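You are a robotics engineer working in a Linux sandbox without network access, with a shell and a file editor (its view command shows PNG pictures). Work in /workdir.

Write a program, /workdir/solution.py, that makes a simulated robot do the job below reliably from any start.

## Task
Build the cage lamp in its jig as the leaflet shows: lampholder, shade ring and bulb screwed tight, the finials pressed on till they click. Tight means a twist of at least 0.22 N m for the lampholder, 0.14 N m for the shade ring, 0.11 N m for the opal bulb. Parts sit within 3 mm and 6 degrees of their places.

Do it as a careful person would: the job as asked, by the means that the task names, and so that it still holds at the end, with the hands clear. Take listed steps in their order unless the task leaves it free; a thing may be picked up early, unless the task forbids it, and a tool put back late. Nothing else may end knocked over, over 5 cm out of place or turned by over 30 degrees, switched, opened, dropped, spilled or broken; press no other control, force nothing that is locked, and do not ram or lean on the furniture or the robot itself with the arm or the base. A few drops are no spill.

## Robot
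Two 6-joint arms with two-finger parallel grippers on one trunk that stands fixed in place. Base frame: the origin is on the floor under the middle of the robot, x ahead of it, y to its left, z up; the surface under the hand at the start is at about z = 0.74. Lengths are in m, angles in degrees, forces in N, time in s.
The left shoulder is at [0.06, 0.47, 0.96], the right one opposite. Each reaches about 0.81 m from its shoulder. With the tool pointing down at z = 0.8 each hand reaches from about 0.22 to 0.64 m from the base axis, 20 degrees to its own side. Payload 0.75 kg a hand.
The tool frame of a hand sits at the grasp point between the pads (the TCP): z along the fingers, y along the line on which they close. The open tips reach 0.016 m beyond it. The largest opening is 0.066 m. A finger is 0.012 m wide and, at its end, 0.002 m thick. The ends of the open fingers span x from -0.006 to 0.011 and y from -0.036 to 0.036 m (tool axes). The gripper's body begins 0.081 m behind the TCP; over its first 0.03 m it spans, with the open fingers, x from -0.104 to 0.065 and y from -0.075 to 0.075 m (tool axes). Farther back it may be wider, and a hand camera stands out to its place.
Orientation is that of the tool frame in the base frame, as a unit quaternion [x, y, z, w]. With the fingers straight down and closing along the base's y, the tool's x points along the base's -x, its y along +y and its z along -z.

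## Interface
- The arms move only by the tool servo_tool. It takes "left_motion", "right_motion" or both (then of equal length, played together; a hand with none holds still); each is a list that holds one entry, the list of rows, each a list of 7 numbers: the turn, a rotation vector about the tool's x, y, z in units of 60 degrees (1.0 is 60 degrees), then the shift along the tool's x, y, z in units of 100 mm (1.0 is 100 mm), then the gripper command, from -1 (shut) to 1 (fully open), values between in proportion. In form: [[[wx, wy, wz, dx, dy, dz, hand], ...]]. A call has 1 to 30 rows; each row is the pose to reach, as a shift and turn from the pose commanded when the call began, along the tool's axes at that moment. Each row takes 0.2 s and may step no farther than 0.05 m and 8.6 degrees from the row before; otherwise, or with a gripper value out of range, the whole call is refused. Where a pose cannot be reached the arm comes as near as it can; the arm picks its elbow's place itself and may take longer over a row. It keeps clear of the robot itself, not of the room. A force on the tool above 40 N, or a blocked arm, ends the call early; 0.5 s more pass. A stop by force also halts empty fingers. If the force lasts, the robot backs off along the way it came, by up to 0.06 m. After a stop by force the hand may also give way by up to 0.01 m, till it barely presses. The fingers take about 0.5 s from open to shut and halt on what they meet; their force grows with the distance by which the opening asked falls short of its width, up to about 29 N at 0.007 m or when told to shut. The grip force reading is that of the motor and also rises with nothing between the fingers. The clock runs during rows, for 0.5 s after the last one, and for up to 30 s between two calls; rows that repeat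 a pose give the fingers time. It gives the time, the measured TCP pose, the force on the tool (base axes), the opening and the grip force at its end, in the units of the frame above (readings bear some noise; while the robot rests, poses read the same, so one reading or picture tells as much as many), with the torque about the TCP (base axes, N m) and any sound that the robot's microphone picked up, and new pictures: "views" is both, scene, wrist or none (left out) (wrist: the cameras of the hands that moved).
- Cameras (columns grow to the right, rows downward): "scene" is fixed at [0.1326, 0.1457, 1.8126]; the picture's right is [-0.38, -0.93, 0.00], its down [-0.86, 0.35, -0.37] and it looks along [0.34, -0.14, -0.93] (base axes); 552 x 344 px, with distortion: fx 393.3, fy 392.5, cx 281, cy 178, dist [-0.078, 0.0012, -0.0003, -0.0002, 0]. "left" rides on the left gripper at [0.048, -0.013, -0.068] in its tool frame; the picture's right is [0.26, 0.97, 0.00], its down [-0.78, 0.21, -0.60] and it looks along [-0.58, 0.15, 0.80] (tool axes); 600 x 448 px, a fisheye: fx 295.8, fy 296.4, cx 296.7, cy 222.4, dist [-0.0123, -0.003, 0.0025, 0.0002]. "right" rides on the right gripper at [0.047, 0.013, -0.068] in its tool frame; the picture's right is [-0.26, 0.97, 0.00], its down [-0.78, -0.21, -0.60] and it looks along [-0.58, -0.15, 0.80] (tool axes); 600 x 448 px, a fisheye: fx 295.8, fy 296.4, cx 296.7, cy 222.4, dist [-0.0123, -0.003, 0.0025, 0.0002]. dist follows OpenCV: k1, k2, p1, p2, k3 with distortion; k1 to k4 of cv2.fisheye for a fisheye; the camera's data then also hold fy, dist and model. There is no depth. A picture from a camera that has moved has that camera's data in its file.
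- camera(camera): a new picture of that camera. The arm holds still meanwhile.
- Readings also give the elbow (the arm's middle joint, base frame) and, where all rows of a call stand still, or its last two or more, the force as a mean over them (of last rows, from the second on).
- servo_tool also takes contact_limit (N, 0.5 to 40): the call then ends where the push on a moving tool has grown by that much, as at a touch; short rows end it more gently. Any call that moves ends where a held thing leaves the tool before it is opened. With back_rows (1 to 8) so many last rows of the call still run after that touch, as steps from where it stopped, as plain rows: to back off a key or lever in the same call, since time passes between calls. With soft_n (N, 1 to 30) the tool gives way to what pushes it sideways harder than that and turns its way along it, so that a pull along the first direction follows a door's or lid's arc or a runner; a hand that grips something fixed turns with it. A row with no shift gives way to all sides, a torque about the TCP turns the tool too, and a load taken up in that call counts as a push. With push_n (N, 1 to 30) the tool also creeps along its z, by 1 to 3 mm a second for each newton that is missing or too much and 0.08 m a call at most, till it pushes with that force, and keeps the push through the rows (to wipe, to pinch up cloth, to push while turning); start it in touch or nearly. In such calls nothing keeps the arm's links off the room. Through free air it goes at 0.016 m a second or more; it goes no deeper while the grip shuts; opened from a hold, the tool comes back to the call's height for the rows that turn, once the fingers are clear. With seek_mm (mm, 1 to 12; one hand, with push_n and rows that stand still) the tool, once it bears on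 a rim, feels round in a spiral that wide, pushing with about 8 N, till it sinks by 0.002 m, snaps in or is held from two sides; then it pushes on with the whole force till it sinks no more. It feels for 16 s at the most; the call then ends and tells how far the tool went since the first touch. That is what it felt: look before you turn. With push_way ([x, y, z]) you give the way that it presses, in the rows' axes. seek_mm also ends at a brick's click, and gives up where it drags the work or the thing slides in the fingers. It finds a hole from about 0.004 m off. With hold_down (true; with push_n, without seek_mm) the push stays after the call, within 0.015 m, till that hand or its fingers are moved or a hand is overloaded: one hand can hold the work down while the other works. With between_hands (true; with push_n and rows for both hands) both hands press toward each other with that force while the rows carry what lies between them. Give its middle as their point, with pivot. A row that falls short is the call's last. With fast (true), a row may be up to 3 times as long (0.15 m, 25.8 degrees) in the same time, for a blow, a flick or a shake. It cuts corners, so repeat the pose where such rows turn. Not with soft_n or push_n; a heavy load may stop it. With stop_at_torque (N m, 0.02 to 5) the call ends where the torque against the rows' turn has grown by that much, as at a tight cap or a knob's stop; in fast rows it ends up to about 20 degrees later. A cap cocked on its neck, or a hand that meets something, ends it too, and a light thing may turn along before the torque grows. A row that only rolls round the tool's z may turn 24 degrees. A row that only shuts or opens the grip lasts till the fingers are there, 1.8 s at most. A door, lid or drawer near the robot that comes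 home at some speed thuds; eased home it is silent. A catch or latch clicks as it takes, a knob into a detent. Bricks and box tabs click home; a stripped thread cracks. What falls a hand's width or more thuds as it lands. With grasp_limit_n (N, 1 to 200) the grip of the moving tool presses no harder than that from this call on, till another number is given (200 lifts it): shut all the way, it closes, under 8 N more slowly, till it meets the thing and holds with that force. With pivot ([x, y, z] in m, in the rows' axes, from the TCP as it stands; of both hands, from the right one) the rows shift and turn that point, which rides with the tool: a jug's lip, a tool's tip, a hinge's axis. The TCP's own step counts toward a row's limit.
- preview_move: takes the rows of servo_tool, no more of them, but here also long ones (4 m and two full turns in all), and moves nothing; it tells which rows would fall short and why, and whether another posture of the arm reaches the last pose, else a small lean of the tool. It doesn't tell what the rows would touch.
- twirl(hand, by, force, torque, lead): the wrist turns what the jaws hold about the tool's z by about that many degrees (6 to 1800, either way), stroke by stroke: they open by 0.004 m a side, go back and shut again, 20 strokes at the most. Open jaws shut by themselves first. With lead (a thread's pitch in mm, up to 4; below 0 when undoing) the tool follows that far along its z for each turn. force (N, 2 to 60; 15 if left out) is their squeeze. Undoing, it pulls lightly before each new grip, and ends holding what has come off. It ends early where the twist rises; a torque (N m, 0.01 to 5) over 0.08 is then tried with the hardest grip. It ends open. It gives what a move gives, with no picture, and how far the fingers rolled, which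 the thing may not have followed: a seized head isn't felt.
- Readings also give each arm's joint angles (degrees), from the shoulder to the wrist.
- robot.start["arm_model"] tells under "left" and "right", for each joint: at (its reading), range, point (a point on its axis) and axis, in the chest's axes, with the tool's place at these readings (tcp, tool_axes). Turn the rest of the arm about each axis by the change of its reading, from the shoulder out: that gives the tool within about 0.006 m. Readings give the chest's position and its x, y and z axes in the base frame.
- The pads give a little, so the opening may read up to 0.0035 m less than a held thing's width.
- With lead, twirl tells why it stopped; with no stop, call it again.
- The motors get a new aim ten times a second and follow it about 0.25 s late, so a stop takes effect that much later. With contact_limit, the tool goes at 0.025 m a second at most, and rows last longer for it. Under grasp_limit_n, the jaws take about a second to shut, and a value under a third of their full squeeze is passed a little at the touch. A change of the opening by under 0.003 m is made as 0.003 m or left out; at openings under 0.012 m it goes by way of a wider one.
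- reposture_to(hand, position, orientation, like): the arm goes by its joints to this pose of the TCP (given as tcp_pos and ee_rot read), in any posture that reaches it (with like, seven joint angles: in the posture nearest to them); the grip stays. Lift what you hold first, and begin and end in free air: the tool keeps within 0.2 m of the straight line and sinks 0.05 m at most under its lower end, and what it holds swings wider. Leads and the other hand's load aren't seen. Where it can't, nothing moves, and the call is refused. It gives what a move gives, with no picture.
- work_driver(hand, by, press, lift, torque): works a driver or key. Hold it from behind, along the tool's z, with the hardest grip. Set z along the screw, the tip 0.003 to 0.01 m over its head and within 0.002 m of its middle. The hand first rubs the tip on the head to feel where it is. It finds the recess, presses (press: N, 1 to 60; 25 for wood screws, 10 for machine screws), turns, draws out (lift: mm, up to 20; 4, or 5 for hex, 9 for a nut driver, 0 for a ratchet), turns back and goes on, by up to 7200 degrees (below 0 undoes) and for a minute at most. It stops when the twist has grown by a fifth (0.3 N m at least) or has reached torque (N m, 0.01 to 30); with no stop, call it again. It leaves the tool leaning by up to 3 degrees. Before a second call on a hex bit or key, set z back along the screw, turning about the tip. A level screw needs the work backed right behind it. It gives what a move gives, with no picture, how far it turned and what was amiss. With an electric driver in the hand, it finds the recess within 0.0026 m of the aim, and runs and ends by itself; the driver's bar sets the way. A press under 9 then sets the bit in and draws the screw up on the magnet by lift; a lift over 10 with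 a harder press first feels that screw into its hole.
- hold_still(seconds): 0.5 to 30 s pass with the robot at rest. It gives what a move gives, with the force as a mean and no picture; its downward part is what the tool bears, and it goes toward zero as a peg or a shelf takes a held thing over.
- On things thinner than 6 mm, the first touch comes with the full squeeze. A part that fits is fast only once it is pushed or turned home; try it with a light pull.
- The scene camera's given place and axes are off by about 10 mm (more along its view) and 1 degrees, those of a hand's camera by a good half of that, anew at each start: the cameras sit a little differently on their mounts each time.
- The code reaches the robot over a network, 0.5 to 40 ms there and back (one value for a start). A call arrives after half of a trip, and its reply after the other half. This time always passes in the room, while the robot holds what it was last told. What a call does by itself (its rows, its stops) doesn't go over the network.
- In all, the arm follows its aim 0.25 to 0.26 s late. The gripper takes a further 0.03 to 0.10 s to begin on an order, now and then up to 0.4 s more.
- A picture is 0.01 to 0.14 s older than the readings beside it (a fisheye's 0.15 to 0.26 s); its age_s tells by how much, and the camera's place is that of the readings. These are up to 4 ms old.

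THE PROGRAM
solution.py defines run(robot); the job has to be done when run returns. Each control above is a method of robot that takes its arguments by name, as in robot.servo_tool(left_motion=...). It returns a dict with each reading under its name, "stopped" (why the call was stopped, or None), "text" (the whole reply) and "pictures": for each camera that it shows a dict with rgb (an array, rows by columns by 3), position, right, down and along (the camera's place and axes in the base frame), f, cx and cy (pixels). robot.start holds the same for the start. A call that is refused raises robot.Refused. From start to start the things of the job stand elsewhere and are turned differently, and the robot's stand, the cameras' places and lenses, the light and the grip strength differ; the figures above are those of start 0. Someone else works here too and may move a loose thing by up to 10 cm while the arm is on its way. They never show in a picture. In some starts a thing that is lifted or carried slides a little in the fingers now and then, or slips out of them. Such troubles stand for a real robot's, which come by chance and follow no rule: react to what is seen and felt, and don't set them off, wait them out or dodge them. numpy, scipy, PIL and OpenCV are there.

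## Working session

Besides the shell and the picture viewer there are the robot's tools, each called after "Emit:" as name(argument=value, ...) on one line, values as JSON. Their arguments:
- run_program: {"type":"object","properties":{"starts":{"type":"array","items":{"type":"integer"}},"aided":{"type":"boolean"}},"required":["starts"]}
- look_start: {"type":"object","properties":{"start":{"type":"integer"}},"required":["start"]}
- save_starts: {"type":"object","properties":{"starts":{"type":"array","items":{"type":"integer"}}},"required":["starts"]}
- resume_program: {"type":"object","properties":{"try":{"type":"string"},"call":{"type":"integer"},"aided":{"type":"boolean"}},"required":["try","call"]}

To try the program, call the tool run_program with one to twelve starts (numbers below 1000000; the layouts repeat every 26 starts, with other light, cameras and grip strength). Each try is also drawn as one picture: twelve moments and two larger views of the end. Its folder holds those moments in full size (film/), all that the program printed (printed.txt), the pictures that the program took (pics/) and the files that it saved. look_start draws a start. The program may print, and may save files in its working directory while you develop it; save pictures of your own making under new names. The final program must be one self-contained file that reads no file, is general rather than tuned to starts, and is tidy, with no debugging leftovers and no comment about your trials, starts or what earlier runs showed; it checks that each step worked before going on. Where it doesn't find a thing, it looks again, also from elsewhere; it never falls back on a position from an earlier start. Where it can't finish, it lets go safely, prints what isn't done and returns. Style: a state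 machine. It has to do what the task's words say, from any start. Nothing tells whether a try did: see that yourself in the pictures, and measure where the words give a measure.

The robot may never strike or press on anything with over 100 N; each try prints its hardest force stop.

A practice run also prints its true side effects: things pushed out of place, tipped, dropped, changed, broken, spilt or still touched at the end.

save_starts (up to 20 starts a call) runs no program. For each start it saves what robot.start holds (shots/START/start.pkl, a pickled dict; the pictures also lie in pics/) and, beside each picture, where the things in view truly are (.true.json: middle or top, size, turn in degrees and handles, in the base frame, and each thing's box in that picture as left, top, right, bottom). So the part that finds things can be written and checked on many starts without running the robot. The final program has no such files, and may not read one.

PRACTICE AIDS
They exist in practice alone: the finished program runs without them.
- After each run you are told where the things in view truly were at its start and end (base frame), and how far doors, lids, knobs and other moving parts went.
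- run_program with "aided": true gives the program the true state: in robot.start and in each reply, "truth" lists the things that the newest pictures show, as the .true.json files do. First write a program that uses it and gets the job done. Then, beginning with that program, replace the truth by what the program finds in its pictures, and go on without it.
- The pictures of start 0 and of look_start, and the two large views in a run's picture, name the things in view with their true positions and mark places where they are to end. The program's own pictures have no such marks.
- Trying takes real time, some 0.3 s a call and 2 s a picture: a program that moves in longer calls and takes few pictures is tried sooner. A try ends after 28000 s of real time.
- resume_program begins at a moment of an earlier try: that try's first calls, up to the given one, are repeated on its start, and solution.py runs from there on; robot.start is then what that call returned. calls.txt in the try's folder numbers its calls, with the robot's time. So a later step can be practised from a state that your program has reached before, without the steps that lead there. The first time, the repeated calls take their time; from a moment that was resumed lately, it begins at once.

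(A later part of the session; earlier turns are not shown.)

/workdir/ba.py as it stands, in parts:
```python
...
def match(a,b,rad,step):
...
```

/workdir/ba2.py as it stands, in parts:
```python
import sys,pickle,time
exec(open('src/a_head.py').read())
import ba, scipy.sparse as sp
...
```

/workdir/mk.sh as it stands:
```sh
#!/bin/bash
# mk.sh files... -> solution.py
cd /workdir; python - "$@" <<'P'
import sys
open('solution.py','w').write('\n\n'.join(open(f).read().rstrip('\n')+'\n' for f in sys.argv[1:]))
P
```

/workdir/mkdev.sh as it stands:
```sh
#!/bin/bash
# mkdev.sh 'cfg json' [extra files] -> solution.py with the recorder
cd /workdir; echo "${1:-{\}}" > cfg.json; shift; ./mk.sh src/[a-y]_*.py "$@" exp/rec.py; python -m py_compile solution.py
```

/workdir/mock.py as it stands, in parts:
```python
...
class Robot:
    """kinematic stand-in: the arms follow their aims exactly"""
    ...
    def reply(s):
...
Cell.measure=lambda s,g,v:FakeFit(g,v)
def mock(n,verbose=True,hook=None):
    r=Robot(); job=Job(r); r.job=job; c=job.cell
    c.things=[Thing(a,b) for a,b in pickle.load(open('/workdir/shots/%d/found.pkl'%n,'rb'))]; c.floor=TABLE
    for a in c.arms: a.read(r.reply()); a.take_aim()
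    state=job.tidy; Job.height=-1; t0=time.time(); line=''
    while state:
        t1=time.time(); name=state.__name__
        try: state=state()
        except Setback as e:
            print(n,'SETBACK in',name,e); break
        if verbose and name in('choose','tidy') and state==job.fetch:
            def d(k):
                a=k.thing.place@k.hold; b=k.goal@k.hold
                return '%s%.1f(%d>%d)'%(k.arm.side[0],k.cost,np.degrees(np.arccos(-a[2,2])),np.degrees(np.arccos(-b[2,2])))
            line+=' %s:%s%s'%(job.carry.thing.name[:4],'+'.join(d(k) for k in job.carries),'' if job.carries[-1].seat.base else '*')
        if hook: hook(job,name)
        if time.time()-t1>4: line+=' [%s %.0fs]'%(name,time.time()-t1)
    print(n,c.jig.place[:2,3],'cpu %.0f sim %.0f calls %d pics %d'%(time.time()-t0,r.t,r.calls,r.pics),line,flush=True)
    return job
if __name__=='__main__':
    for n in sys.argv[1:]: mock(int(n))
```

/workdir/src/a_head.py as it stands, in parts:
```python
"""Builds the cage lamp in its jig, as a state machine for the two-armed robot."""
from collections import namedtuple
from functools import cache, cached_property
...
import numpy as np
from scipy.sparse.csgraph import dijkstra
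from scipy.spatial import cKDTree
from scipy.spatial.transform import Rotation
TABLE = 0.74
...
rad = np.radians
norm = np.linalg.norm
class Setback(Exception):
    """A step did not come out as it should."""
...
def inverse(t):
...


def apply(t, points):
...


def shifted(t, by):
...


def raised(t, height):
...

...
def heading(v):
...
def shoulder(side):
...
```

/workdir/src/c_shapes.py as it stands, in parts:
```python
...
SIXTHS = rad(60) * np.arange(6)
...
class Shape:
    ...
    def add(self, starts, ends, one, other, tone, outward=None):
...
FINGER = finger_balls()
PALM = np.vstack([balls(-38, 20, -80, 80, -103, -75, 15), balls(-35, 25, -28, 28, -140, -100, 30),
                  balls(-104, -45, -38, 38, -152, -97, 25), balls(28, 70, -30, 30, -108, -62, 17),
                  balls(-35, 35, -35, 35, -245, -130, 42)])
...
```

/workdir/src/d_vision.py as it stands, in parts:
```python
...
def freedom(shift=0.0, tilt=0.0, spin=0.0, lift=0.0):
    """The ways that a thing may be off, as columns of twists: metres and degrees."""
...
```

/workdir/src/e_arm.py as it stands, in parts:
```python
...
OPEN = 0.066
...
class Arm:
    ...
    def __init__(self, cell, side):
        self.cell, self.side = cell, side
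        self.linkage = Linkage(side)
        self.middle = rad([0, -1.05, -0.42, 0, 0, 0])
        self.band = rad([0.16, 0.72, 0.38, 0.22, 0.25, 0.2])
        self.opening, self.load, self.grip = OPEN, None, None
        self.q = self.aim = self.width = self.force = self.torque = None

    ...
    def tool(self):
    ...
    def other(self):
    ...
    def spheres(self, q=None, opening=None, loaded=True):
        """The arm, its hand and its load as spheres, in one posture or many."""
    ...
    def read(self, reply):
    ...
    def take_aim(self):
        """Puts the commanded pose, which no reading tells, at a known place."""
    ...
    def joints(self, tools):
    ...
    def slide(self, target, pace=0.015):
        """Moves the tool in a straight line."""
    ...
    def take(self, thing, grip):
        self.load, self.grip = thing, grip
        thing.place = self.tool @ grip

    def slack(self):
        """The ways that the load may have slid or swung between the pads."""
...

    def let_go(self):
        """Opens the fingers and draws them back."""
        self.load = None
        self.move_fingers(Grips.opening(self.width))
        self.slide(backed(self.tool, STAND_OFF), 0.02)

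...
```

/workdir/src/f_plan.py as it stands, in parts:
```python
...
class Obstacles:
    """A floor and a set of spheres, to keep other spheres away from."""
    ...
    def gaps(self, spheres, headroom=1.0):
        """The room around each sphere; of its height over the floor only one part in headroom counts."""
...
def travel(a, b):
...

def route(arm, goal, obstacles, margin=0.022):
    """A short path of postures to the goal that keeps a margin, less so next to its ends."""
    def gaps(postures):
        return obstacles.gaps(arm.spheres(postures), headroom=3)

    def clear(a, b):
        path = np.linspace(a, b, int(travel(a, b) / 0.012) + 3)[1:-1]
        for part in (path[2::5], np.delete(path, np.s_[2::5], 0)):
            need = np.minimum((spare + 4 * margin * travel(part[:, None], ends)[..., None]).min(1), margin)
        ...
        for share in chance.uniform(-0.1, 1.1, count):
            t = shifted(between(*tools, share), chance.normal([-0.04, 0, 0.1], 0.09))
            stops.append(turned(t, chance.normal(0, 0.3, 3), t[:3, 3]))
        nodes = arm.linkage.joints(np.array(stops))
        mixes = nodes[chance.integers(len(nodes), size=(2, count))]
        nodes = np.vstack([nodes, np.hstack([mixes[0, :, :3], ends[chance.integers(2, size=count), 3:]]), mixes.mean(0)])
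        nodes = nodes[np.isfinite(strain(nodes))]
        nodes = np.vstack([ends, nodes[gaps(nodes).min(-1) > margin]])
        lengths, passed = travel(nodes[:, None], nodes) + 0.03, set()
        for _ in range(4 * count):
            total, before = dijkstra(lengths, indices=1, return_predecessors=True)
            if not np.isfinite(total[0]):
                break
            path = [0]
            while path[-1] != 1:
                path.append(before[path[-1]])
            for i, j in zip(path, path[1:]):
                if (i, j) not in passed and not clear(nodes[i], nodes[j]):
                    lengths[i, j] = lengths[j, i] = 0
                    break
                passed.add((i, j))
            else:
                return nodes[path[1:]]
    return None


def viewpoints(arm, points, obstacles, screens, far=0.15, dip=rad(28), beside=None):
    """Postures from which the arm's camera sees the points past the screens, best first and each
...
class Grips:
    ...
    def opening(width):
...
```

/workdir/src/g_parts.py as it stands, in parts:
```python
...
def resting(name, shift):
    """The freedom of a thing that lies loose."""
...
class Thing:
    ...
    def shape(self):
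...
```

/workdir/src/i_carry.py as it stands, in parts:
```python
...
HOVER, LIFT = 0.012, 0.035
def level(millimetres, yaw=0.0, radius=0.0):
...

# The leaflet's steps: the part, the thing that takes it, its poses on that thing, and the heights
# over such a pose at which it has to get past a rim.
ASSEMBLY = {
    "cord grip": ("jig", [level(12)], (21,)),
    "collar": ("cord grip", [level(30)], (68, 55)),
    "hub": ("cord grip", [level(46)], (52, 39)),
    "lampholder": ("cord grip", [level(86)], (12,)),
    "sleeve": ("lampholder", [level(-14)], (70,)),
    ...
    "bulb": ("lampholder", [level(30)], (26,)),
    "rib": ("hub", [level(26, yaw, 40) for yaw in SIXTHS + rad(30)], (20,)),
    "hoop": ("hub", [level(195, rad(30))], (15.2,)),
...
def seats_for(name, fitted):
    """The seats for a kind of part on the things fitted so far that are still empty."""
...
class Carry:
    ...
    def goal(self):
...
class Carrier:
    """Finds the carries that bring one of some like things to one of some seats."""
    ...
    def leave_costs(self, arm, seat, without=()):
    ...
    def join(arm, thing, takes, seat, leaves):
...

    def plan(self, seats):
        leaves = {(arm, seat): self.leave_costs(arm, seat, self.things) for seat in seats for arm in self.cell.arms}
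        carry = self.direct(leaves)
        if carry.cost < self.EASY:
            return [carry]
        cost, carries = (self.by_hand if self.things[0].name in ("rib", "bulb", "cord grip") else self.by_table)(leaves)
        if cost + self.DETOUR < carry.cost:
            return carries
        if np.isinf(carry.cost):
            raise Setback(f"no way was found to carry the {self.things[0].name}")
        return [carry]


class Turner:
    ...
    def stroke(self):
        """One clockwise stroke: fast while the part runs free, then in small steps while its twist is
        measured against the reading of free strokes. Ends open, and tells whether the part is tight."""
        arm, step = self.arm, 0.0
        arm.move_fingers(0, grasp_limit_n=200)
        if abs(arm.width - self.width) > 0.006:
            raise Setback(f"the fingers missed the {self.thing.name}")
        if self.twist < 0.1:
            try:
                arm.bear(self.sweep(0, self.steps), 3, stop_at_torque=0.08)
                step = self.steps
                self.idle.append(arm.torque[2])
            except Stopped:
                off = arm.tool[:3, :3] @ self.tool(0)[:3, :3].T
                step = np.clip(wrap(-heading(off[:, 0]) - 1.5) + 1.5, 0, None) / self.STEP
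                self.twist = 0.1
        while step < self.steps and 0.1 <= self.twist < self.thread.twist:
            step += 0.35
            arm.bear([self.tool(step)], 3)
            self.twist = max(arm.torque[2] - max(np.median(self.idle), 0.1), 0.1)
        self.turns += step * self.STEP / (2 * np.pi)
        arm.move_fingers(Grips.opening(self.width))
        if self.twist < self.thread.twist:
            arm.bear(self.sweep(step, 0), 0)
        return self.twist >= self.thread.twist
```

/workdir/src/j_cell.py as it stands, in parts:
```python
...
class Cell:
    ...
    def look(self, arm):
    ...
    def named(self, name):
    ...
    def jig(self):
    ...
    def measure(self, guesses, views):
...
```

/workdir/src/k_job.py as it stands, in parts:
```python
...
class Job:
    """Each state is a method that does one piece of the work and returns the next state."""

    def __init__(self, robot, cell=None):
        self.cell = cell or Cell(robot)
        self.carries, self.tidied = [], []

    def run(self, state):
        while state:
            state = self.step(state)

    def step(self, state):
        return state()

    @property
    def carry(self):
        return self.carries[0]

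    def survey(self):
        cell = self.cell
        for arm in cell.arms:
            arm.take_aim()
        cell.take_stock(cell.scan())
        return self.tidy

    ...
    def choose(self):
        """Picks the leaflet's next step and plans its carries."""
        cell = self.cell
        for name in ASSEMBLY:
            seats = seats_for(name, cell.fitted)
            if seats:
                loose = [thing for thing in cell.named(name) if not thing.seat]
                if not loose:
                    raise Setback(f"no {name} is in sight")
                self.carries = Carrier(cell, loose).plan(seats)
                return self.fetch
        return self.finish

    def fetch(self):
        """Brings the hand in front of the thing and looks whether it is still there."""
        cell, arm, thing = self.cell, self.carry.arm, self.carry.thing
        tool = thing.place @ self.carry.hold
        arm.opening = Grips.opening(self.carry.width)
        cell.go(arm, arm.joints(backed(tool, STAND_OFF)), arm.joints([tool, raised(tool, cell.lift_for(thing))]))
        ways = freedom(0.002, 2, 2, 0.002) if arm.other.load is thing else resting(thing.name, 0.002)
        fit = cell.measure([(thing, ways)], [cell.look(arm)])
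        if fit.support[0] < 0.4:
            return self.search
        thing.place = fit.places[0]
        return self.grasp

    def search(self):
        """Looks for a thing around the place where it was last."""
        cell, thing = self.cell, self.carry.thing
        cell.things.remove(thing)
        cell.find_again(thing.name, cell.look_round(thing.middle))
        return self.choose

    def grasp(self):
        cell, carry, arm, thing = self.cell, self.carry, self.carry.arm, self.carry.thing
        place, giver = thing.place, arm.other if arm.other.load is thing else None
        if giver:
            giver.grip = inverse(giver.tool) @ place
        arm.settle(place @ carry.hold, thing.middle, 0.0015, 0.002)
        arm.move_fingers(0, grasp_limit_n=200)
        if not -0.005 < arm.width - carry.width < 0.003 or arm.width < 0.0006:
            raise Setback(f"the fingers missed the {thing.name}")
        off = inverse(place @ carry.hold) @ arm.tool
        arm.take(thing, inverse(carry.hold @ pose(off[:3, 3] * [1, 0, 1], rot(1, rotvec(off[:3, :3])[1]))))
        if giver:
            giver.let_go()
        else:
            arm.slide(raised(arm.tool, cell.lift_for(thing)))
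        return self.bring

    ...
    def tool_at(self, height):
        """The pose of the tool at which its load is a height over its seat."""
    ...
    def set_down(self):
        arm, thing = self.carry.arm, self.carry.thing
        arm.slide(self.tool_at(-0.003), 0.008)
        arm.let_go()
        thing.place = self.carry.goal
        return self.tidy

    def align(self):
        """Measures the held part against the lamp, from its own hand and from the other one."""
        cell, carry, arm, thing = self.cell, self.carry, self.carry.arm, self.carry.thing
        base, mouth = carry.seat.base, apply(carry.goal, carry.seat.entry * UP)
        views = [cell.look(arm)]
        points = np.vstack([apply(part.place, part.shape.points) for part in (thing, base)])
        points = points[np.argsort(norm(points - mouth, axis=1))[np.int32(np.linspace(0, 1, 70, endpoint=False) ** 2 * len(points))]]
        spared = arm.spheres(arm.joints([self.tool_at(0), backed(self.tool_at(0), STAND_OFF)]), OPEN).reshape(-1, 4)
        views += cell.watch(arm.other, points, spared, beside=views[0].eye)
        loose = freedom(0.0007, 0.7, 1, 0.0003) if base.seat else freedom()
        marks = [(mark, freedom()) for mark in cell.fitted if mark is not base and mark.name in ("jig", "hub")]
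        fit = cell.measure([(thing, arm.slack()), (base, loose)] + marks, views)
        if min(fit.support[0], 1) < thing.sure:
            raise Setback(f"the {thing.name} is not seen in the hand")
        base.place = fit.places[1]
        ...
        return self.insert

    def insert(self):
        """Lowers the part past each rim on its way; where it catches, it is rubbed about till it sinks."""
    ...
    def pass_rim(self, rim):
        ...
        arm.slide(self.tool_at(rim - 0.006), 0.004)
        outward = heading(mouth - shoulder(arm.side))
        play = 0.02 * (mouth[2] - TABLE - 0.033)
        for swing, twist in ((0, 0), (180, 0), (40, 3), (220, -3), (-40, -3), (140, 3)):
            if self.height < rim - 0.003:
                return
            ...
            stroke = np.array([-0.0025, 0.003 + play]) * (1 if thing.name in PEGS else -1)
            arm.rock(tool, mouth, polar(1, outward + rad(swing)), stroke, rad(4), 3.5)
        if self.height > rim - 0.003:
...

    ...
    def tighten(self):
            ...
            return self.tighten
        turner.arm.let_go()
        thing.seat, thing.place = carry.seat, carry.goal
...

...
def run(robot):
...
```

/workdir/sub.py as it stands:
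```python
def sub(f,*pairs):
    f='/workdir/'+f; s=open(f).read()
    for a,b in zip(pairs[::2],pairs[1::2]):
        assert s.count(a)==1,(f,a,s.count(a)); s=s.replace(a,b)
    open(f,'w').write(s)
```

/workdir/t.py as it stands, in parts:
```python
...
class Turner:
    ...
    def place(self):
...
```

```bash
cd /workdir && export OMP_NUM_THREADS=1 && cat > exp/t_rib.py <<'E'
import sys; sys.path.insert(0,'/workdir')
from mock import *
def world(n,upto='rib',shift=None):
    r=Robot(); job=Job(r); r.job=job; c=job.cell
    c.things=[Thing(a,b) for a,b in pickle.load(open('/workdir/shots/%d/found.pkl'%n,'rb'))]; c.floor=TABLE
    if shift is not None:
        d=np.r_[shift,0]-c.jig.place[:3,3]*[1,1,0]
        for t in c.things: t.place=shifted(t.place,d)
    for name in list(ASSEMBLY)[:list(ASSEMBLY).index(upto)]:
        for seat,t in zip(seats_for(name,c.fitted),c.named(name)): t.seat=seat; t.place=seat.place
    for a in c.arms: a.read(r.reply()); a.take_aim()
    return job,c
JIGS=[(.47,-.05),(.52,.05),(.42,-.1),(.52,-.1),(.42,0),(.47,-.15),(.52,-.15),(.42,.05),(.37,-.1),(.47,.05),(.52,0)]
if __name__=='__main__':
  for j in JIGS:
    job,c=world(0,shift=j); ribs=c.named('rib'); seats=seats_for('rib',c.fitted); K=Carrier(c,ribs); out=[]
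    for s in seats:
        free=[K.leave_costs(a,s,ribs) for a in c.arms]
        extra=[Thing('rib',o.place) for o in seats if o is not s]; c.things+=extra
        full=[K.leave_costs(a,s,ribs) for a in c.arms]; c.things=[t for t in c.things if t not in extra]
        d=[[(K.takes[a,t].min(1)+L.min(1)).min() for t in ribs] for a,L in zip(c.arms,free)]
        out.append('%4d l%.1f/%.1f r%.1f/%.1f d%.1f'%(np.degrees(heading(s.offset[:3,3])),free[0].min(),full[0].min(),free[1].min(),full[1].min(),np.min(d)))
    print(j,' |'.join(out).replace('inf',' - '))
E
python exp/t_rib.py
```

```text
(0.47, -0.05)   29 l0.5/ -  r1.3/ -  d1.0 |  90 l0.2/0.2 r0.9/ -  d1.2 | 149 l0.1/0.1 r1.0/1.0 d4.2 |-150 l0.7/ -  r0.0/0.0 d -  | -90 l - / -  r0.1/0.1 d -  | -30 l - / -  r0.6/ -  d - 
(0.52, 0.05)   29 l0.5/ -  r - / -  d3.2 |  90 l0.1/0.1 r - / -  d2.1 | 149 l0.0/0.0 r0.7/ -  d -  |-150 l1.0/ -  r0.2/0.2 d -  | -90 l0.9/ -  r0.5/0.5 d -  | -30 l2.7/ -  r0.9/ -  d4.6
(0.42, -0.1)   29 l0.5/ -  r0.2/0.4 d1.0 |  90 l0.2/0.2 r0.2/0.4 d1.1 | 149 l0.1/0.1 r0.1/0.1 d3.1 |-150 l0.5/ -  r0.0/0.0 d -  | -90 l - / -  r0.0/0.0 d -  | -30 l - / -  r0.3/0.4 d - 
(0.52, -0.1)   29 l1.4/ -  r2.7/ -  d2.2 |  90 l0.6/0.8 r0.9/ -  d1.7 | 149 l0.3/0.3 r0.5/0.5 d -  |-150 l0.7/ -  r0.0/0.0 d -  | -90 l - / -  r0.2/0.2 d -  | -30 l - / -  r0.6/ -  d - 
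(0.42, 0)   29 l0.6/ -  r1.0/ -  d1.2 |  90 l0.0/0.0 r0.9/ -  d1.2 | 149 l0.0/0.0 r1.0/ -  d1.9 |-150 l1.0/ -  r0.0/0.0 d -  | -90 l0.9/ -  r0.0/0.0 d3.6 | -30 l1.0/ -  r0.6/ -  d1.8
(0.47, -0.15)   29 l1.2/ -  r0.2/0.4 d2.0 |  90 l0.6/0.6 r0.2/0.5 d1.2 | 149 l0.5/0.5 r0.1/0.1 d -  |-150 l1.2/ -  r0.0/0.0 d -  | -90 l - / -  r0.0/0.0 d -  | -30 l - / -  r0.3/0.5 d - 
(0.52, -0.15)   29 l3.5/ -  r1.5/ -  d4.6 |  90 l1.1/1.3 r0.6/ -  d2.1 | 149 l0.6/0.6 r0.2/0.2 d -  |-150 l1.6/ -  r0.0/0.0 d -  | -90 l - / -  r0.1/0.1 d -  | -30 l - / -  r0.6/ -  d - 
(0.42, 0.05)   29 l0.6/ -  r2.7/ -  d1.2 |  90 l0.0/0.0 r1.1/ -  d1.3 | 149 l0.0/0.0 r0.7/ -  d0.9 |-150 l0.7/0.7 r0.1/0.1 d -  | -90 l0.8/1.3 r0.1/0.1 d2.8 | -30 l0.9/1.3 r0.5/ -  d1.7
(0.37, -0.1)   29 l0.5/ -  r0.1/0.1 d1.2 |  90 l0.1/0.1 r0.1/0.1 d1.1 | 149 l0.1/0.1 r0.1/0.1 d1.7 |-150 l0.5/ -  r0.0/0.0 d2.6 | -90 l - / -  r0.0/0.0 d2.7 | -30 l - / -  r0.1/0.1 d1.8
(0.47, 0.05)   29 l0.6/ -  r - / -  d1.3 |  90 l0.1/0.1 r - / -  d1.7 | 149 l0.0/0.0 r0.7/ -  d1.1 |-150 l1.0/1.2 r0.1/0.1 d -  | -90 l0.9/ -  r0.2/0.2 d3.6 | -30 l1.3/ -  r0.5/ -  d2.1
(0.52, 0)   29 l0.6/ -  r - / -  d3.3 |  90 l0.3/0.3 r1.1/ -  d2.2 | 149 l0.1/0.1 r0.9/ -  d -  |-150 l0.9/ -  r0.1/0.1 d -  | -90 l1.2/ -  r0.3/0.3 d -  | -30 l - / -  r0.6/ -  d - 
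```

```bash
cd /workdir && export OMP_NUM_THREADS=1 && cat > t.py <<'E'
from sub import sub
sub('src/i_carry.py','[level(26, yaw, 40) for yaw in SIXTHS + rad(30)]','[level(26, rad(yaw), 40) for yaw in (30, -30, 90, -90, 150, -150)]',
'its poses on that thing, and the heights\n# over','its poses on that thing (far ones first), and the heights\n# over',
'''    def plan(self, seats):
        leaves = {(arm, seat): self.leave_costs(arm, seat, self.things) for seat in seats for arm in self.cell.arms}''',
'''    def plan(self, seat):
        leaves = {(arm, seat): self.leave_costs(arm, seat, self.things) for arm in self.cell.arms}''')
sub('src/k_job.py','plan(seats)','plan(seats[0])')
E
python t.py; (python mock.py 0 4 7 > /tmp/m1.txt 2>&1 &) ; python mock.py 19 10 8 2>&1 | tail -12; sleep 20; cat /tmp/m1.txt
```

```text
19 SETBACK in bring no path was found for the left arm
19 [ 0.52 -0.  ] cpu 32 sim 283 calls 112 pics 36  cord:r2.8(24>23) coll:r0.7(23>23) hub:r1.0(35>36) lamp:r1.2(36>36) slee:l1.0(36>36) shad:r2.2(36>36) bulb:r1.7(47>48) rib:l3.3(84>85)
10 [ 0.37 -0.1 ] cpu 120 sim 759 calls 274 pics 103  cord:r0.0(12>12) coll:r0.2(0>0) hub:r0.0(12>12) lamp:r0.0(0>0) slee:r0.5(0>0) shad:r0.1(0>0) bulb:r3.6(21>96) rib:l1.1(52>50) [bring 5s] rib:r3.1(62>61) [fetch 15s] rib:l1.8(28>23) rib:l1.4(73>37)+r1.4(7>12) [fetch 5s] rib:l1.0(55>34)+r1.0(16>12) [fetch 7s] rib:l1.1(55>34)+r1.1(16>12) [bring 22s] hoop:r0.2(0>0) fini:r0.6(23>23) [bring 6s] fini:r0.5(12>12) [fetch 4s] fini:r0.6(12>12) fini:r0.6(23>23) fini:r1.0(36>36) [fetch 4s] fini:l1.8(36>36)
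8 [0.42 0.04] cpu 147 sim 850 calls 285 pics 102  cord:r0.7(25>23) coll:l1.4(12>12) hub:l0.8(23>23) lamp:r1.0(36>36) slee:r0.7(23>23) shad:r1.4(36>36) bulb:r1.8(34>48) rib:l1.2(52>50) [bring 14s] rib:l3.9(43>48) rib:l1.4(52>50) rib:l1.6(55>60)+r1.6(28>23) rib:l0.9(52>50) [fetch 27s] [bring 18s] rib:l1.6(19>39)+r1.6(64>59) [fetch 12s] hoop:r2.0(23>24) [bring 18s] fini:r1.1(36>36) [fetch 4s] fini:r1.0(23>23) fini:l0.7(23>23) fini:l0.8(12>12) fini:l1.2(36>36) fini:l2.1(36>36) [fetch 5s]
0 [ 0.47 -0.04] cpu 67 sim 828 calls 296 pics 105  fini:l1.0(12>12)* cord:r0.3(11>12) coll:r0.4(12>12) hub:r1.8(36>36) lamp:r0.2(23>24) slee:r0.7(23>24) shad:r0.7(23>24) bulb:r1.5(31>48) rib:l1.0(52>50) [bring 8s] rib:l1.6(43>25)+r1.6(52>50) rib:l1.2(52>50) [fetch 5s] rib:l1.2(55>34)+r1.2(16>12) rib:l2.6(54>56)+r2.6(64>59) [bring 6s] rib:l1.3(43>36)+r1.3(40>36) hoop:r0.8(12>12) fini:r1.1(36>36) [bring 6s] fini:r0.7(23>24) fini:l1.9(36>36) fini:l1.2(23>24) fini:l1.4(36>36) fini:l4.2(48>48)
4 [ 0.52 -0.1 ] cpu 92 sim 854 calls 308 pics 106  fini:l1.0(23>23)* cord:r0.4(24>24) coll:r1.0(12>12) hub:r0.1(12>12) lamp:r0.1(23>24) slee:r0.8(23>24) shad:r0.8(23>24) bulb:r3.4(17>84) rib:l2.4(62>61) [bring 11s] rib:l1.6(43>25)+r1.6(52>50) rib:l1.8(62>61) [fetch 4s] [bring 20s] rib:l1.1(55>34)+r1.1(16>12) rib:l1.8(43>36)+r1.8(28>24) rib:l1.1(43>36)+r1.1(40>36) hoop:r0.7(12>12) fini:r1.0(36>36) fini:r0.6(23>24) fini:r0.7(23>24) fini:r1.3(36>36) fini:l3.1(48>48) fini:l0.4(0>0)* [tidy 6s] fini:r1.7(36>36)
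7 SETBACK in bring no path was found for the left arm
7 [ 0.52 -0.15] cpu 26 sim 289 calls 112 pics 36  cord:r0.5(24>24) coll:r0.4(12>12) hub:r1.1(36>36) lamp:r0.0(12>12) slee:r0.8(12>12) shad:r0.4(12>12) bulb:r2.7(7>84) rib:l4.5(84>85)
```

```bash
cd /workdir && export OMP_NUM_THREADS=1 && cat > t.py <<'E'
from mock import *
import cProfile,pstats
cProfile.run('job=mock(19)','/tmp/p')
pstats.Stats('/tmp/p').sort_stats('tottime').print_stats(8)
c=job.cell; arm=job.carry.arm; goal=arm.joints(job.tool_at(job.carry.seat.entry+HOVER))
print(np.degrees(arm.q),np.degrees(goal)); print(len(arm.spheres()),len(c.spheres()))
ob=Obstacles(np.vstack([c.spheres([arm.load]),arm.other.spheres()]))
for q in (arm.q,goal): g=ob.gaps(arm.spheres(q),3); print(g.min(),g.argmin(),arm.linkage.tool(q))
E
python t.py | cut -c1-170
```

```text
19 SETBACK in bring no path was found for the left arm
19 [ 0.52 -0.  ] cpu 34 sim 283 calls 112 pics 36  cord:r2.8(24>23) coll:r0.7(23>23) hub:r1.0(35>36) lamp:r1.2(36>36) slee:l1.0(36>36) shad:r2.2(36>36) bulb:r1.7(47>48) r
Sun Dec 27 01:35:01 2026    /tmp/p

         5789264 function calls (5785261 primitive calls) in 33.962 seconds

   Ordered by: internal time
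   List reduced from 528 to 8 due to restriction <8>

   ncalls  tottime  percall  cumtime  percall filename:lineno(function)
     5434   15.275    0.003   17.445    0.003 /workdir/src/f_plan.py:24(gaps)
   290050    2.304    0.000    2.304    0.000 {method 'reduce' of 'numpy.ufunc' objects}
       34    1.661    0.049   23.055    0.678 /workdir/src/f_plan.py:49(route)
     3823    0.609    0.000    0.609    0.000 {method 'compress' of 'numpy.ndarray' objects}
        9    0.607    0.067    0.944    0.105 /workdir/src/f_plan.py:130(__init__)


[-15.23  55.17  61.03  79.65  99.23  32.12] [ 31.81  38.66  81.01 130.89  34.47   6.62]
211 18547
0.012955020408762249 173 [[-0.5  -0.86  0.04  0.6 ]
 [-0.1   0.01 -1.    0.42]
 [ 0.86 -0.5  -0.09  0.93]
 [ 0.    0.    0.    1.  ]]
-0.011540669029996745 145 [[-0.44 -0.72  0.54  0.59]
 [-0.37 -0.4  -0.84  0.04]
 [ 0.82 -0.57 -0.09  0.99]
 [ 0.    0.    0.    1.  ]]
```

```bash
cd /workdir && export OMP_NUM_THREADS=1 && cat > t.py <<'E'
from mock import *
job=mock(19)
c=job.cell; arm=job.carry.arm; goal=arm.joints(job.tool_at(job.carry.seat.entry+HOVER))
S=arm.spheres(goal); print(len(FINGER),len(PALM),S[145],apply(inverse(arm.linkage.tool(goal)),S[145,:3]))
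for t in c.things:
    if t is not arm.load: print(t.name,'%.4f'%Obstacles(t.spheres(),0).gaps(S).min(),end='; ')
print(Obstacles(arm.other.spheres(),0).gaps(S).min(), inverse(arm.grip), job.carry.hold)
E
python t.py | cut -c1-600
```

```text
19 SETBACK in bring no path was found for the left arm
19 [ 0.52 -0.  ] cpu 32 sim 283 calls 112 pics 36  cord:r2.8(24>23) coll:r0.7(23>23) hub:r1.0(35>36) lamp:r1.2(36>36) slee:l1.0(36>36) shad:r2.2(36>36) bulb:r1.7(47>48) rib:l3.3(84>85)
51 51 [0.56 0.17 0.93 0.03] [-0.09  0.   -0.11]
jig 0.0350; racks 0.0350; leaflet 0.0350; rib -0.0114; rib -0.0056; rib 0.0350; rib 0.0350; rib 0.0350; cord grip 0.0257; bulb 0.0182; hub 0.0095; hoop 0.0350; collar 0.0350; shade ring 0.0042; sleeve 0.0073; lampholder 0.0105; finial 0.0350; finial 0.0350; finial 0.0350; finial 0.0350; finial 0.0350; finial 0.0350; 0.035 [[-0.56 -0.82  0.06  0.04]
 [-0.1   0.   -0.99  0.01]
 [ 0.82 -0.57 -0.09  0.14]
 [ 0.    0.    0.    1.  ]] [[-0.56 -0.82  0.06  0.04]
 [-0.1   0.   -0.99  0.01]
 [ 0.82 -0.57 -0.09  0.14]
 [ 0.    0.    0.    1.  ]]
```

```bash
cd /workdir && export OMP_NUM_THREADS=1 && cat > t.py <<'E'
from sub import sub
sub('src/i_carry.py','''        leaves = {(arm, seat): self.leave_costs(arm, seat, self.things) for arm in self.cell.arms}''',
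'''        leaves = {(arm, seat): self.leave_costs(arm, seat, self.things * (len(self.things) == 1)) for arm in self.cell.arms}''')
s=open('src/f_plan.py').read()
a=s.index('        lengths, passed = travel'); b=s.index('    return None\n\n\ndef viewpoints')
s=s[:a]+'''        lengths, passed = travel(nodes[:, None], nodes) + 0.03, set()
        for _ in range(2 * count + 40):
            path = shortest(lengths)
            blocked = next((leg for leg in zip(path, path[1:])
                            if leg not in passed and not (clear(*nodes[list(leg)]) and not passed.add(leg))), None)
            if blocked is None:
                return nodes[path[1:]]
            lengths[blocked] = lengths[blocked[::-1]] = 1e3
            lengths[list(blocked)] += 0.015
'''+s[b:]
s=s.replace('''def route(arm''','''def shortest(lengths):
    """The shortest way from node 0 to node 1."""
    total, after = lengths[:, 1].copy(), np.ones(len(lengths), int)
    total[1] = 0
    for _ in range(5):
        ways = lengths + total
        better = ways.min(1) < total
        total, after = np.where(better, ways.min(1), total), np.where(better, ways.argmin(1), after)
    path = [0]
    while path[-1] != 1:
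        path.append(after[path[-1]])
    return path


def route(arm''')
s=s.replace('''            blocked = next((leg for leg in zip(path, path[1:])
                            if leg not in passed and not (clear(*nodes[list(leg)]) and not passed.add(leg))), None)
            if blocked is None:
                return nodes[path[1:]]
            lengths[blocked] = lengths[blocked[::-1]] = 1e3
            lengths[list(blocked)] += 0.015
''','''            for i, j in zip(path, path[1:]):
                if (i, j) not in passed and not clear(nodes[i], nodes[j]):
                    lengths[i, j] = lengths[j, i] = 1e3
                    lengths[[i, j]] += 0.02
                    break
                passed.add((i, j))
            else:
                return nodes[path[1:]]
''')
open('src/f_plan.py','w').write(s)
sub('src/a_head.py','from scipy.sparse.csgraph import dijkstra\n','')
sub('mock.py','''def mock(n,''','''import dev
_route=dev.route; STATS=[]
def _r(arm,goal,ob,margin=0.022):
    t=time.time(); p=_route(arm,goal,ob,margin)
    STATS.append((time.time()-t,margin,-1 if p is None else len(p),0 if p is None else travel(np.vstack([arm.q,p])[1:],np.vstack([arm.q,p])[:-1]).sum()/max(.05,travel(arm.q,goal)))); return p
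dev.route=_r
def mock(n,''','''    return job
''','''    print('   routes %d, %.0fs, slow:'%(len(STATS),sum(s[0] for s in STATS)),' '.join('%.0fs/%g/%d/%.1f'%s for s in STATS if s[0]>1.5 or s[2]<0)); STATS.clear()
    return job
''')
E
python t.py; (python mock.py 0 4 7 > /tmp/m1.txt 2>&1 &) ; python mock.py 19 10 8 2>&1 | tail -12; sleep 10; cat /tmp/m1.txt
```

```text
19 SETBACK in choose no way was found to carry the hoop
19 [ 0.52 -0.  ] cpu 32 sim 561 calls 203 pics 69  cord:r2.8(24>23) coll:r0.7(23>23) hub:r1.0(35>36) lamp:r1.2(36>36) slee:l1.0(36>36) shad:r2.2(36>36) bulb:r1.7(47>48) rib:l3.3(54>56) rib:l1.8(43>25)+r1.8(52>50) rib:l2.2(64>65) [fetch 8s] rib:l1.8(43>36)+r1.8(40>36) rib:l2.9(43>30)+r2.9(52>50) rib:l2.0(43>36)+r2.0(40>36)
   routes 60, 14s, slow: 4s/0.022/-1/0.0 4s/0.022/-1/0.0
10 [ 0.37 -0.1 ] cpu 71 sim 768 calls 274 pics 103  cord:r0.0(12>12) coll:r0.2(0>0) hub:r0.0(12>12) lamp:r0.0(0>0) slee:r0.5(0>0) shad:r0.1(0>0) bulb:r3.6(21>96) rib:l1.1(52>50) rib:r3.1(62>61) rib:l1.8(28>23) rib:l1.4(73>37)+r1.4(7>12) rib:l1.0(55>34)+r1.0(16>12) [fetch 5s] rib:l1.1(55>34)+r1.1(16>12) [bring 5s] hoop:r0.2(0>0) fini:r0.6(23>23) fini:r0.5(12>12) fini:r0.6(12>12) fini:r0.6(23>23) fini:r1.0(36>36) fini:l1.8(36>36)
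   routes 86, 39s, slow: 3s/0.022/-1/0.0 4s/0.022/3/1.3 3s/0.022/3/1.2 2s/0.022/-1/0.0 2s/0.022/-1/0.0 2s/0.008/-1/0.0 2s/0.022/-1/0.0 3s/0.022/3/1.9 2s/0.022/3/1.4 3s/0.022/-1/0.0 2s/0.022/3/2.0 3s/0.022/-1/0.0
8 [0.42 0.04] cpu 101 sim 886 calls 291 pics 102  cord:r0.7(25>23) coll:l1.4(12>12) hub:l0.8(23>23) lamp:r1.0(36>36) slee:r0.7(23>23) shad:r1.4(36>36) bulb:r1.8(34>48) rib:l3.4(31>36) rib:l4.1(43>48) rib:l1.3(52>50) rib:l1.5(73>39)+r1.5(28>23) [choose 4s] [fetch 8s] rib:l0.9(52>50) [fetch 9s] [bring 11s] rib:l1.6(19>39)+r1.6(64>59) [fetch 6s] hoop:r2.0(23>24) [bring 15s] fini:l0.7(23>23) fini:r1.1(36>36) fini:r1.0(23>23) fini:l0.8(12>12) fini:r1.4(36>36) fini:l1.9(36>36)
   routes 94, 70s, slow: 3s/0.022/-1/0.0 4s/0.022/-1/0.0 4s/0.022/3/1.2 4s/0.022/-1/0.0 4s/0.022/3/1.2 4s/0.022/-1/0.0 4s/0.022/-1/0.0 3s/0.008/3/1.2 3s/0.022/-1/0.0 3s/0.022/-1/0.0 14s/0.022/-1/0.0 2s/0.022/3/1.5 3s/0.022/3/1.7 3s/0.022/3/1.7
0 [ 0.47 -0.04] cpu 49 sim 836 calls 296 pics 105  fini:l1.0(12>12)* cord:r0.3(11>12) coll:r0.4(12>12) hub:r1.8(36>36) lamp:r0.2(23>24) slee:r0.7(23>24) shad:r0.7(23>24) bulb:r1.5(31>48) rib:l3.3(54>56) rib:l1.6(43>25)+r1.6(52>50) rib:l1.2(52>50) rib:l1.2(55>34)+r1.2(16>12) rib:l2.6(54>56)+r2.6(64>59) rib:l1.3(43>36)+r1.3(40>36) hoop:r0.8(12>12) fini:r1.1(36>36) fini:r0.7(23>24) fini:l1.9(36>36) fini:l1.2(23>24) fini:l1.4(36>36) fini:l4.2(48>48)
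   routes 87, 20s, slow: 3s/0.022/3/1.3 3s/0.022/-1/0.0 2s/0.022/3/1.6 2s/0.022/2/1.4
4 [ 0.52 -0.1 ] cpu 53 sim 846 calls 309 pics 107  fini:l1.0(23>23)* cord:r0.4(24>24) coll:r1.0(12>12) hub:r0.1(12>12) lamp:r0.1(23>24) slee:r0.8(23>24) shad:r0.8(23>24) bulb:r3.4(17>84) rib:l3.5(73>28)+r3.5(43>48) rib:l1.6(43>25)+r1.6(52>50) rib:l1.8(62>61) rib:l1.1(55>34)+r1.1(16>12) rib:l1.8(43>36)+r1.8(28>24) rib:l1.1(43>36)+r1.1(40>36) hoop:r0.7(12>12) fini:r1.0(36>36) fini:r0.6(23>24) fini:r0.7(23>24) fini:r1.3(36>36) fini:l3.1(48>48) fini:l0.4(0>0)* [tidy 6s] fini:r1.7(36>36)
   routes 90, 22s, slow: 2s/0.022/2/1.3 4s/0.022/3/1.4 2s/0.022/-1/0.0 2s/0.022/-1/0.0
7 SETBACK in choose no way was found to carry the finial
7 [ 0.52 -0.15] cpu 60 sim 819 calls 288 pics 101  cord:r0.5(24>24) coll:r0.4(12>12) hub:r1.1(36>36) lamp:r0.0(12>12) slee:r0.8(12>12) shad:r0.4(12>12) bulb:r2.7(7>84) rib:l2.5(62>47)+r2.5(54>56) rib:l1.7(55>40)+r1.7(52>50) rib:l2.2(62>61) [bring 12s] rib:l1.0(55>27)+r1.0(16>12) rib:l1.2(55>34)+r1.2(16>12) rib:l0.9(43>36)+r0.9(40>36) hoop:r1.0(17>12) fini:r0.8(23>24) fini:r1.0(23>24) fini:r1.2(23>24) fini:r3.2(48>48) fini:l5.1(48>48)* [tidy 7s] fini:r1.1(23>24)
   routes 85, 30s, slow: 4s/0.022/-1/0.0 4s/0.022/-1/0.0 3s/0.008/3/1.4 2s/0.022/3/1.9 2s/0.022/-1/0.0 2s/0.022/3/1.5 2s/0.022/3/1.4 2s/0.022/-1/0.0
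```

```bash
cd /workdir && export OMP_NUM_THREADS=1 && cat > t.py <<'E'
from sub import sub
sub('src/k_job.py','''        self.carries, self.tidied = [], []
''','''        self.carries, self.tidied, self.setbacks = [], [], Counter()
        self.turner = None
''',
'''        return state()
''','''        try:
            return state()
        except (Setback, self.cell.robot.Refused) as setback:
            print(f"{state.__name__}: {setback}")
            self.setbacks[len(self.cell.fitted)] += 1
            return self.recover if self.failures < self.PATIENCE else None

    @property
    def failures(self):
        """How often the present step has gone wrong."""
        return self.setbacks[len(self.cell.fitted)]
''',
'''next state."""

''','''next state."""

    PATIENCE = 5

''',
'''        ways = freedom(0.002, 2, 2, 0.002) if arm.other.load is thing else resting(thing.name, 0.002)
        fit = cell.measure([(thing, ways)], [cell.look(arm)])
        if fit.support[0] < 0.4:
            return self.search
''','''        if arm.other.load is thing:
            fit = cell.measure([(thing, arm.other.slack())], [cell.look(own) for own in cell.arms])
        else:
            fit = cell.measure([(thing, resting(thing.name, 0.002))], [cell.look(arm)])
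        if fit.support[0] < 0.4:
            raise Setback(f"the {thing.name} is not where it was")
''',
'''    def search(self):''','''    def recover(self):
        """Frees the hands from whatever they met, and goes on with what they still hold."""
        if not self.carries:
            return None
        carry, arm, thing = self.carry, self.carry.arm, self.carry.thing
        for own in self.cell.arms:
            if own.load and own.width < max(0.4 * own.held, 0.0005):
                own.load = None
        if arm.load:
            if carry.seat.base and norm((thing.place - carry.goal)[:2, 3]) < 0.015:
                arm.slide(raised(arm.tool, max(carry.seat.entry + HOVER - self.height, 0.001)), 0.01)
            return self.bring
        if norm(arm.tool[:3, 3] - thing.middle) < thing.shape.radius + 0.02:
            arm.let_go(carry.width)
        return self.fetch if arm.other.load else self.search

    def search(self):''',
'(thing, arm.slack()), (base','(thing, arm.slack() * (1 + min(self.failures, 2) / 2)), (base',
'''        outward = heading(mouth - shoulder(arm.side))
        play = 0.02 * (mouth[2] - TABLE - 0.033)
        for swing, twist in ((0, 0), (180, 0), (40, 3), (220, -3), (-40, -3), (140, 3)):
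''','''        outward, tilt = heading(mouth - shoulder(arm.side)), rad(4)
        if thing.name == "rib":
            outward, tilt = heading(carry.goal[:3, 0]) + rad(45), rad(7)
        play = 0.02 * (mouth[2] - TABLE - 0.033)
        for swing, twist in (((0, 0), (180, 0), (90, 0)), ((270, 0), (40, 3), (220, -3)))[self.failures % 2]:
''','stroke, rad(4), 3.5)','stroke, tilt, 3.5)',
'''        arm.let_go()
        thing.place = self.carry.goal''','''        arm.let_go(self.carry.width)
        thing.place = self.carry.goal''',
'giver.let_go()','giver.let_go(giver.held)',
'''        arm.let_go()
        thing.place = turner.place''','''        arm.let_go(carry.width)
        thing.place = turner.place''',
'turner.arm.let_go()','turner.arm.let_go(turner.width)',
'''        arm.let_go()
        thing.seat, thing.place = carry.seat, carry.goal''','''        arm.let_go(carry.width)
        thing.seat, thing.place = carry.seat, carry.goal''')
sub('src/a_head.py','import namedtuple','import Counter, namedtuple')
sub('src/e_arm.py','''        self.load, self.grip = thing, grip
''','''        self.load, self.grip, self.held = thing, grip, self.width
''','self.opening, self.load, self.grip = OPEN, None, None','self.opening, self.load, self.grip, self.held = OPEN, None, None, None',
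'''    def let_go(self):
        """Opens the fingers and draws them back."""''','''    def let_go(self, width):
        """Opens the fingers from a thing of that width and draws them back."""''','Grips.opening(self.width)','Grips.opening(width)')
sub('src/i_carry.py','''        if self.twist < 0.1:
            try:''','''        if self.twist <= 0.1:
            try:''')
sub('mock.py','''    shut={}''','''    shut={}
    class Refused(Exception): pass''')
E
python t.py; ./mkdev.sh '{"stop":["fetch","hoop"]}'; python mock.py 0 | cut -c1-100
```

```text
0 [ 0.47 -0.04] cpu 53 sim 836 calls 296 pics 109  fini:l1.0(12>12)* cord:r0.3(11>12) coll:r0.4(12>1
   routes 87, 22s, slow: 3s/0.022/3/1.3 4s/0.022/-1/0.0 2s/0.022/3/1.4 2s/0.022/3/1.6 2s/0.022/2/1.4
```

```bash
cd /workdir && ./mkdev.sh '{"stop":["fetch","finial",1]}'; cat > rep.py <<'E'
import sys,re,glob
# one line per part: states, insert heights, setbacks
for f in sorted(glob.glob('/workdir/runs/%s*/log.txt'%sys.argv[1])):
    print('==',f.split('/')[3]); line=''; st=''
    for l in open(f):
        m=re.match(r'([A-Z_]+) (.*?) ?\(call (\d+), (\d+)s, cpu (\d+)',l)
        if m:
            st=m[1]; last=m
            if st in('RECOVER','SEARCH') : line+=' %s@%s'%(st,m[3])
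            if st=='INSERT': line+=' ins@%s:'%m[3]
            if st=='TIGHTEN': line+='|'
            continue
        if 'PLAN' in l:
            if line: print(line)
            line='%4s %4ss '%(last[3],last[4])+re.sub(r'cost |lean |eft|ight','',l.strip()[5:]).replace(' + '+l.split()[1],' +')
        if 'SETBACK' in l and 'torque grew' not in l: line+=' !!'+l.strip()[8:90]
        if 'Error' in l: line+=' ##'+l.strip()[:150]
        g=re.search(r'servo [lr](\d+) .*seat\[(\S+) (\S+) (\S+)\]',l)
        if g and st=='INSERT': line+=('R' if int(g[1])==17 else '')+'%.0f,'%float(g[4])
        if 'FIT' in l:
            g=re.search(r' (\d\.\d\d)/(\d+) d\[(\S+) (\S+) (\S+)\]\[(\S+) (\S+) (\S+)\]',l)
            if g:
                v=[float(x) for x in g.groups()[2:]]
                line+=' %s%s(%.0f,%.0f)'%(st[0].lower(),g[1][1:],sum(x*x for x in v[:3])**.5,sum(x*x for x in v[3:])**.5)
        if st=='TIGHTEN' and re.search(r'servo [lr]1  ',l) and 'w%.0f'%0 not in l:
            T=re.search(r'T\[\S+ \S+ (\S+)\]',l)
            if T and float(T[1])>.24: line+=T[1][1:]
        g=re.search(r'(sound|heard)[^\n]{0,60}',l)
        if g: line+=' ~'+g[0]
    print(line); print('     end',last[3],last[4]+'s cpu',last[5])
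E
```

```text
(no output)
```

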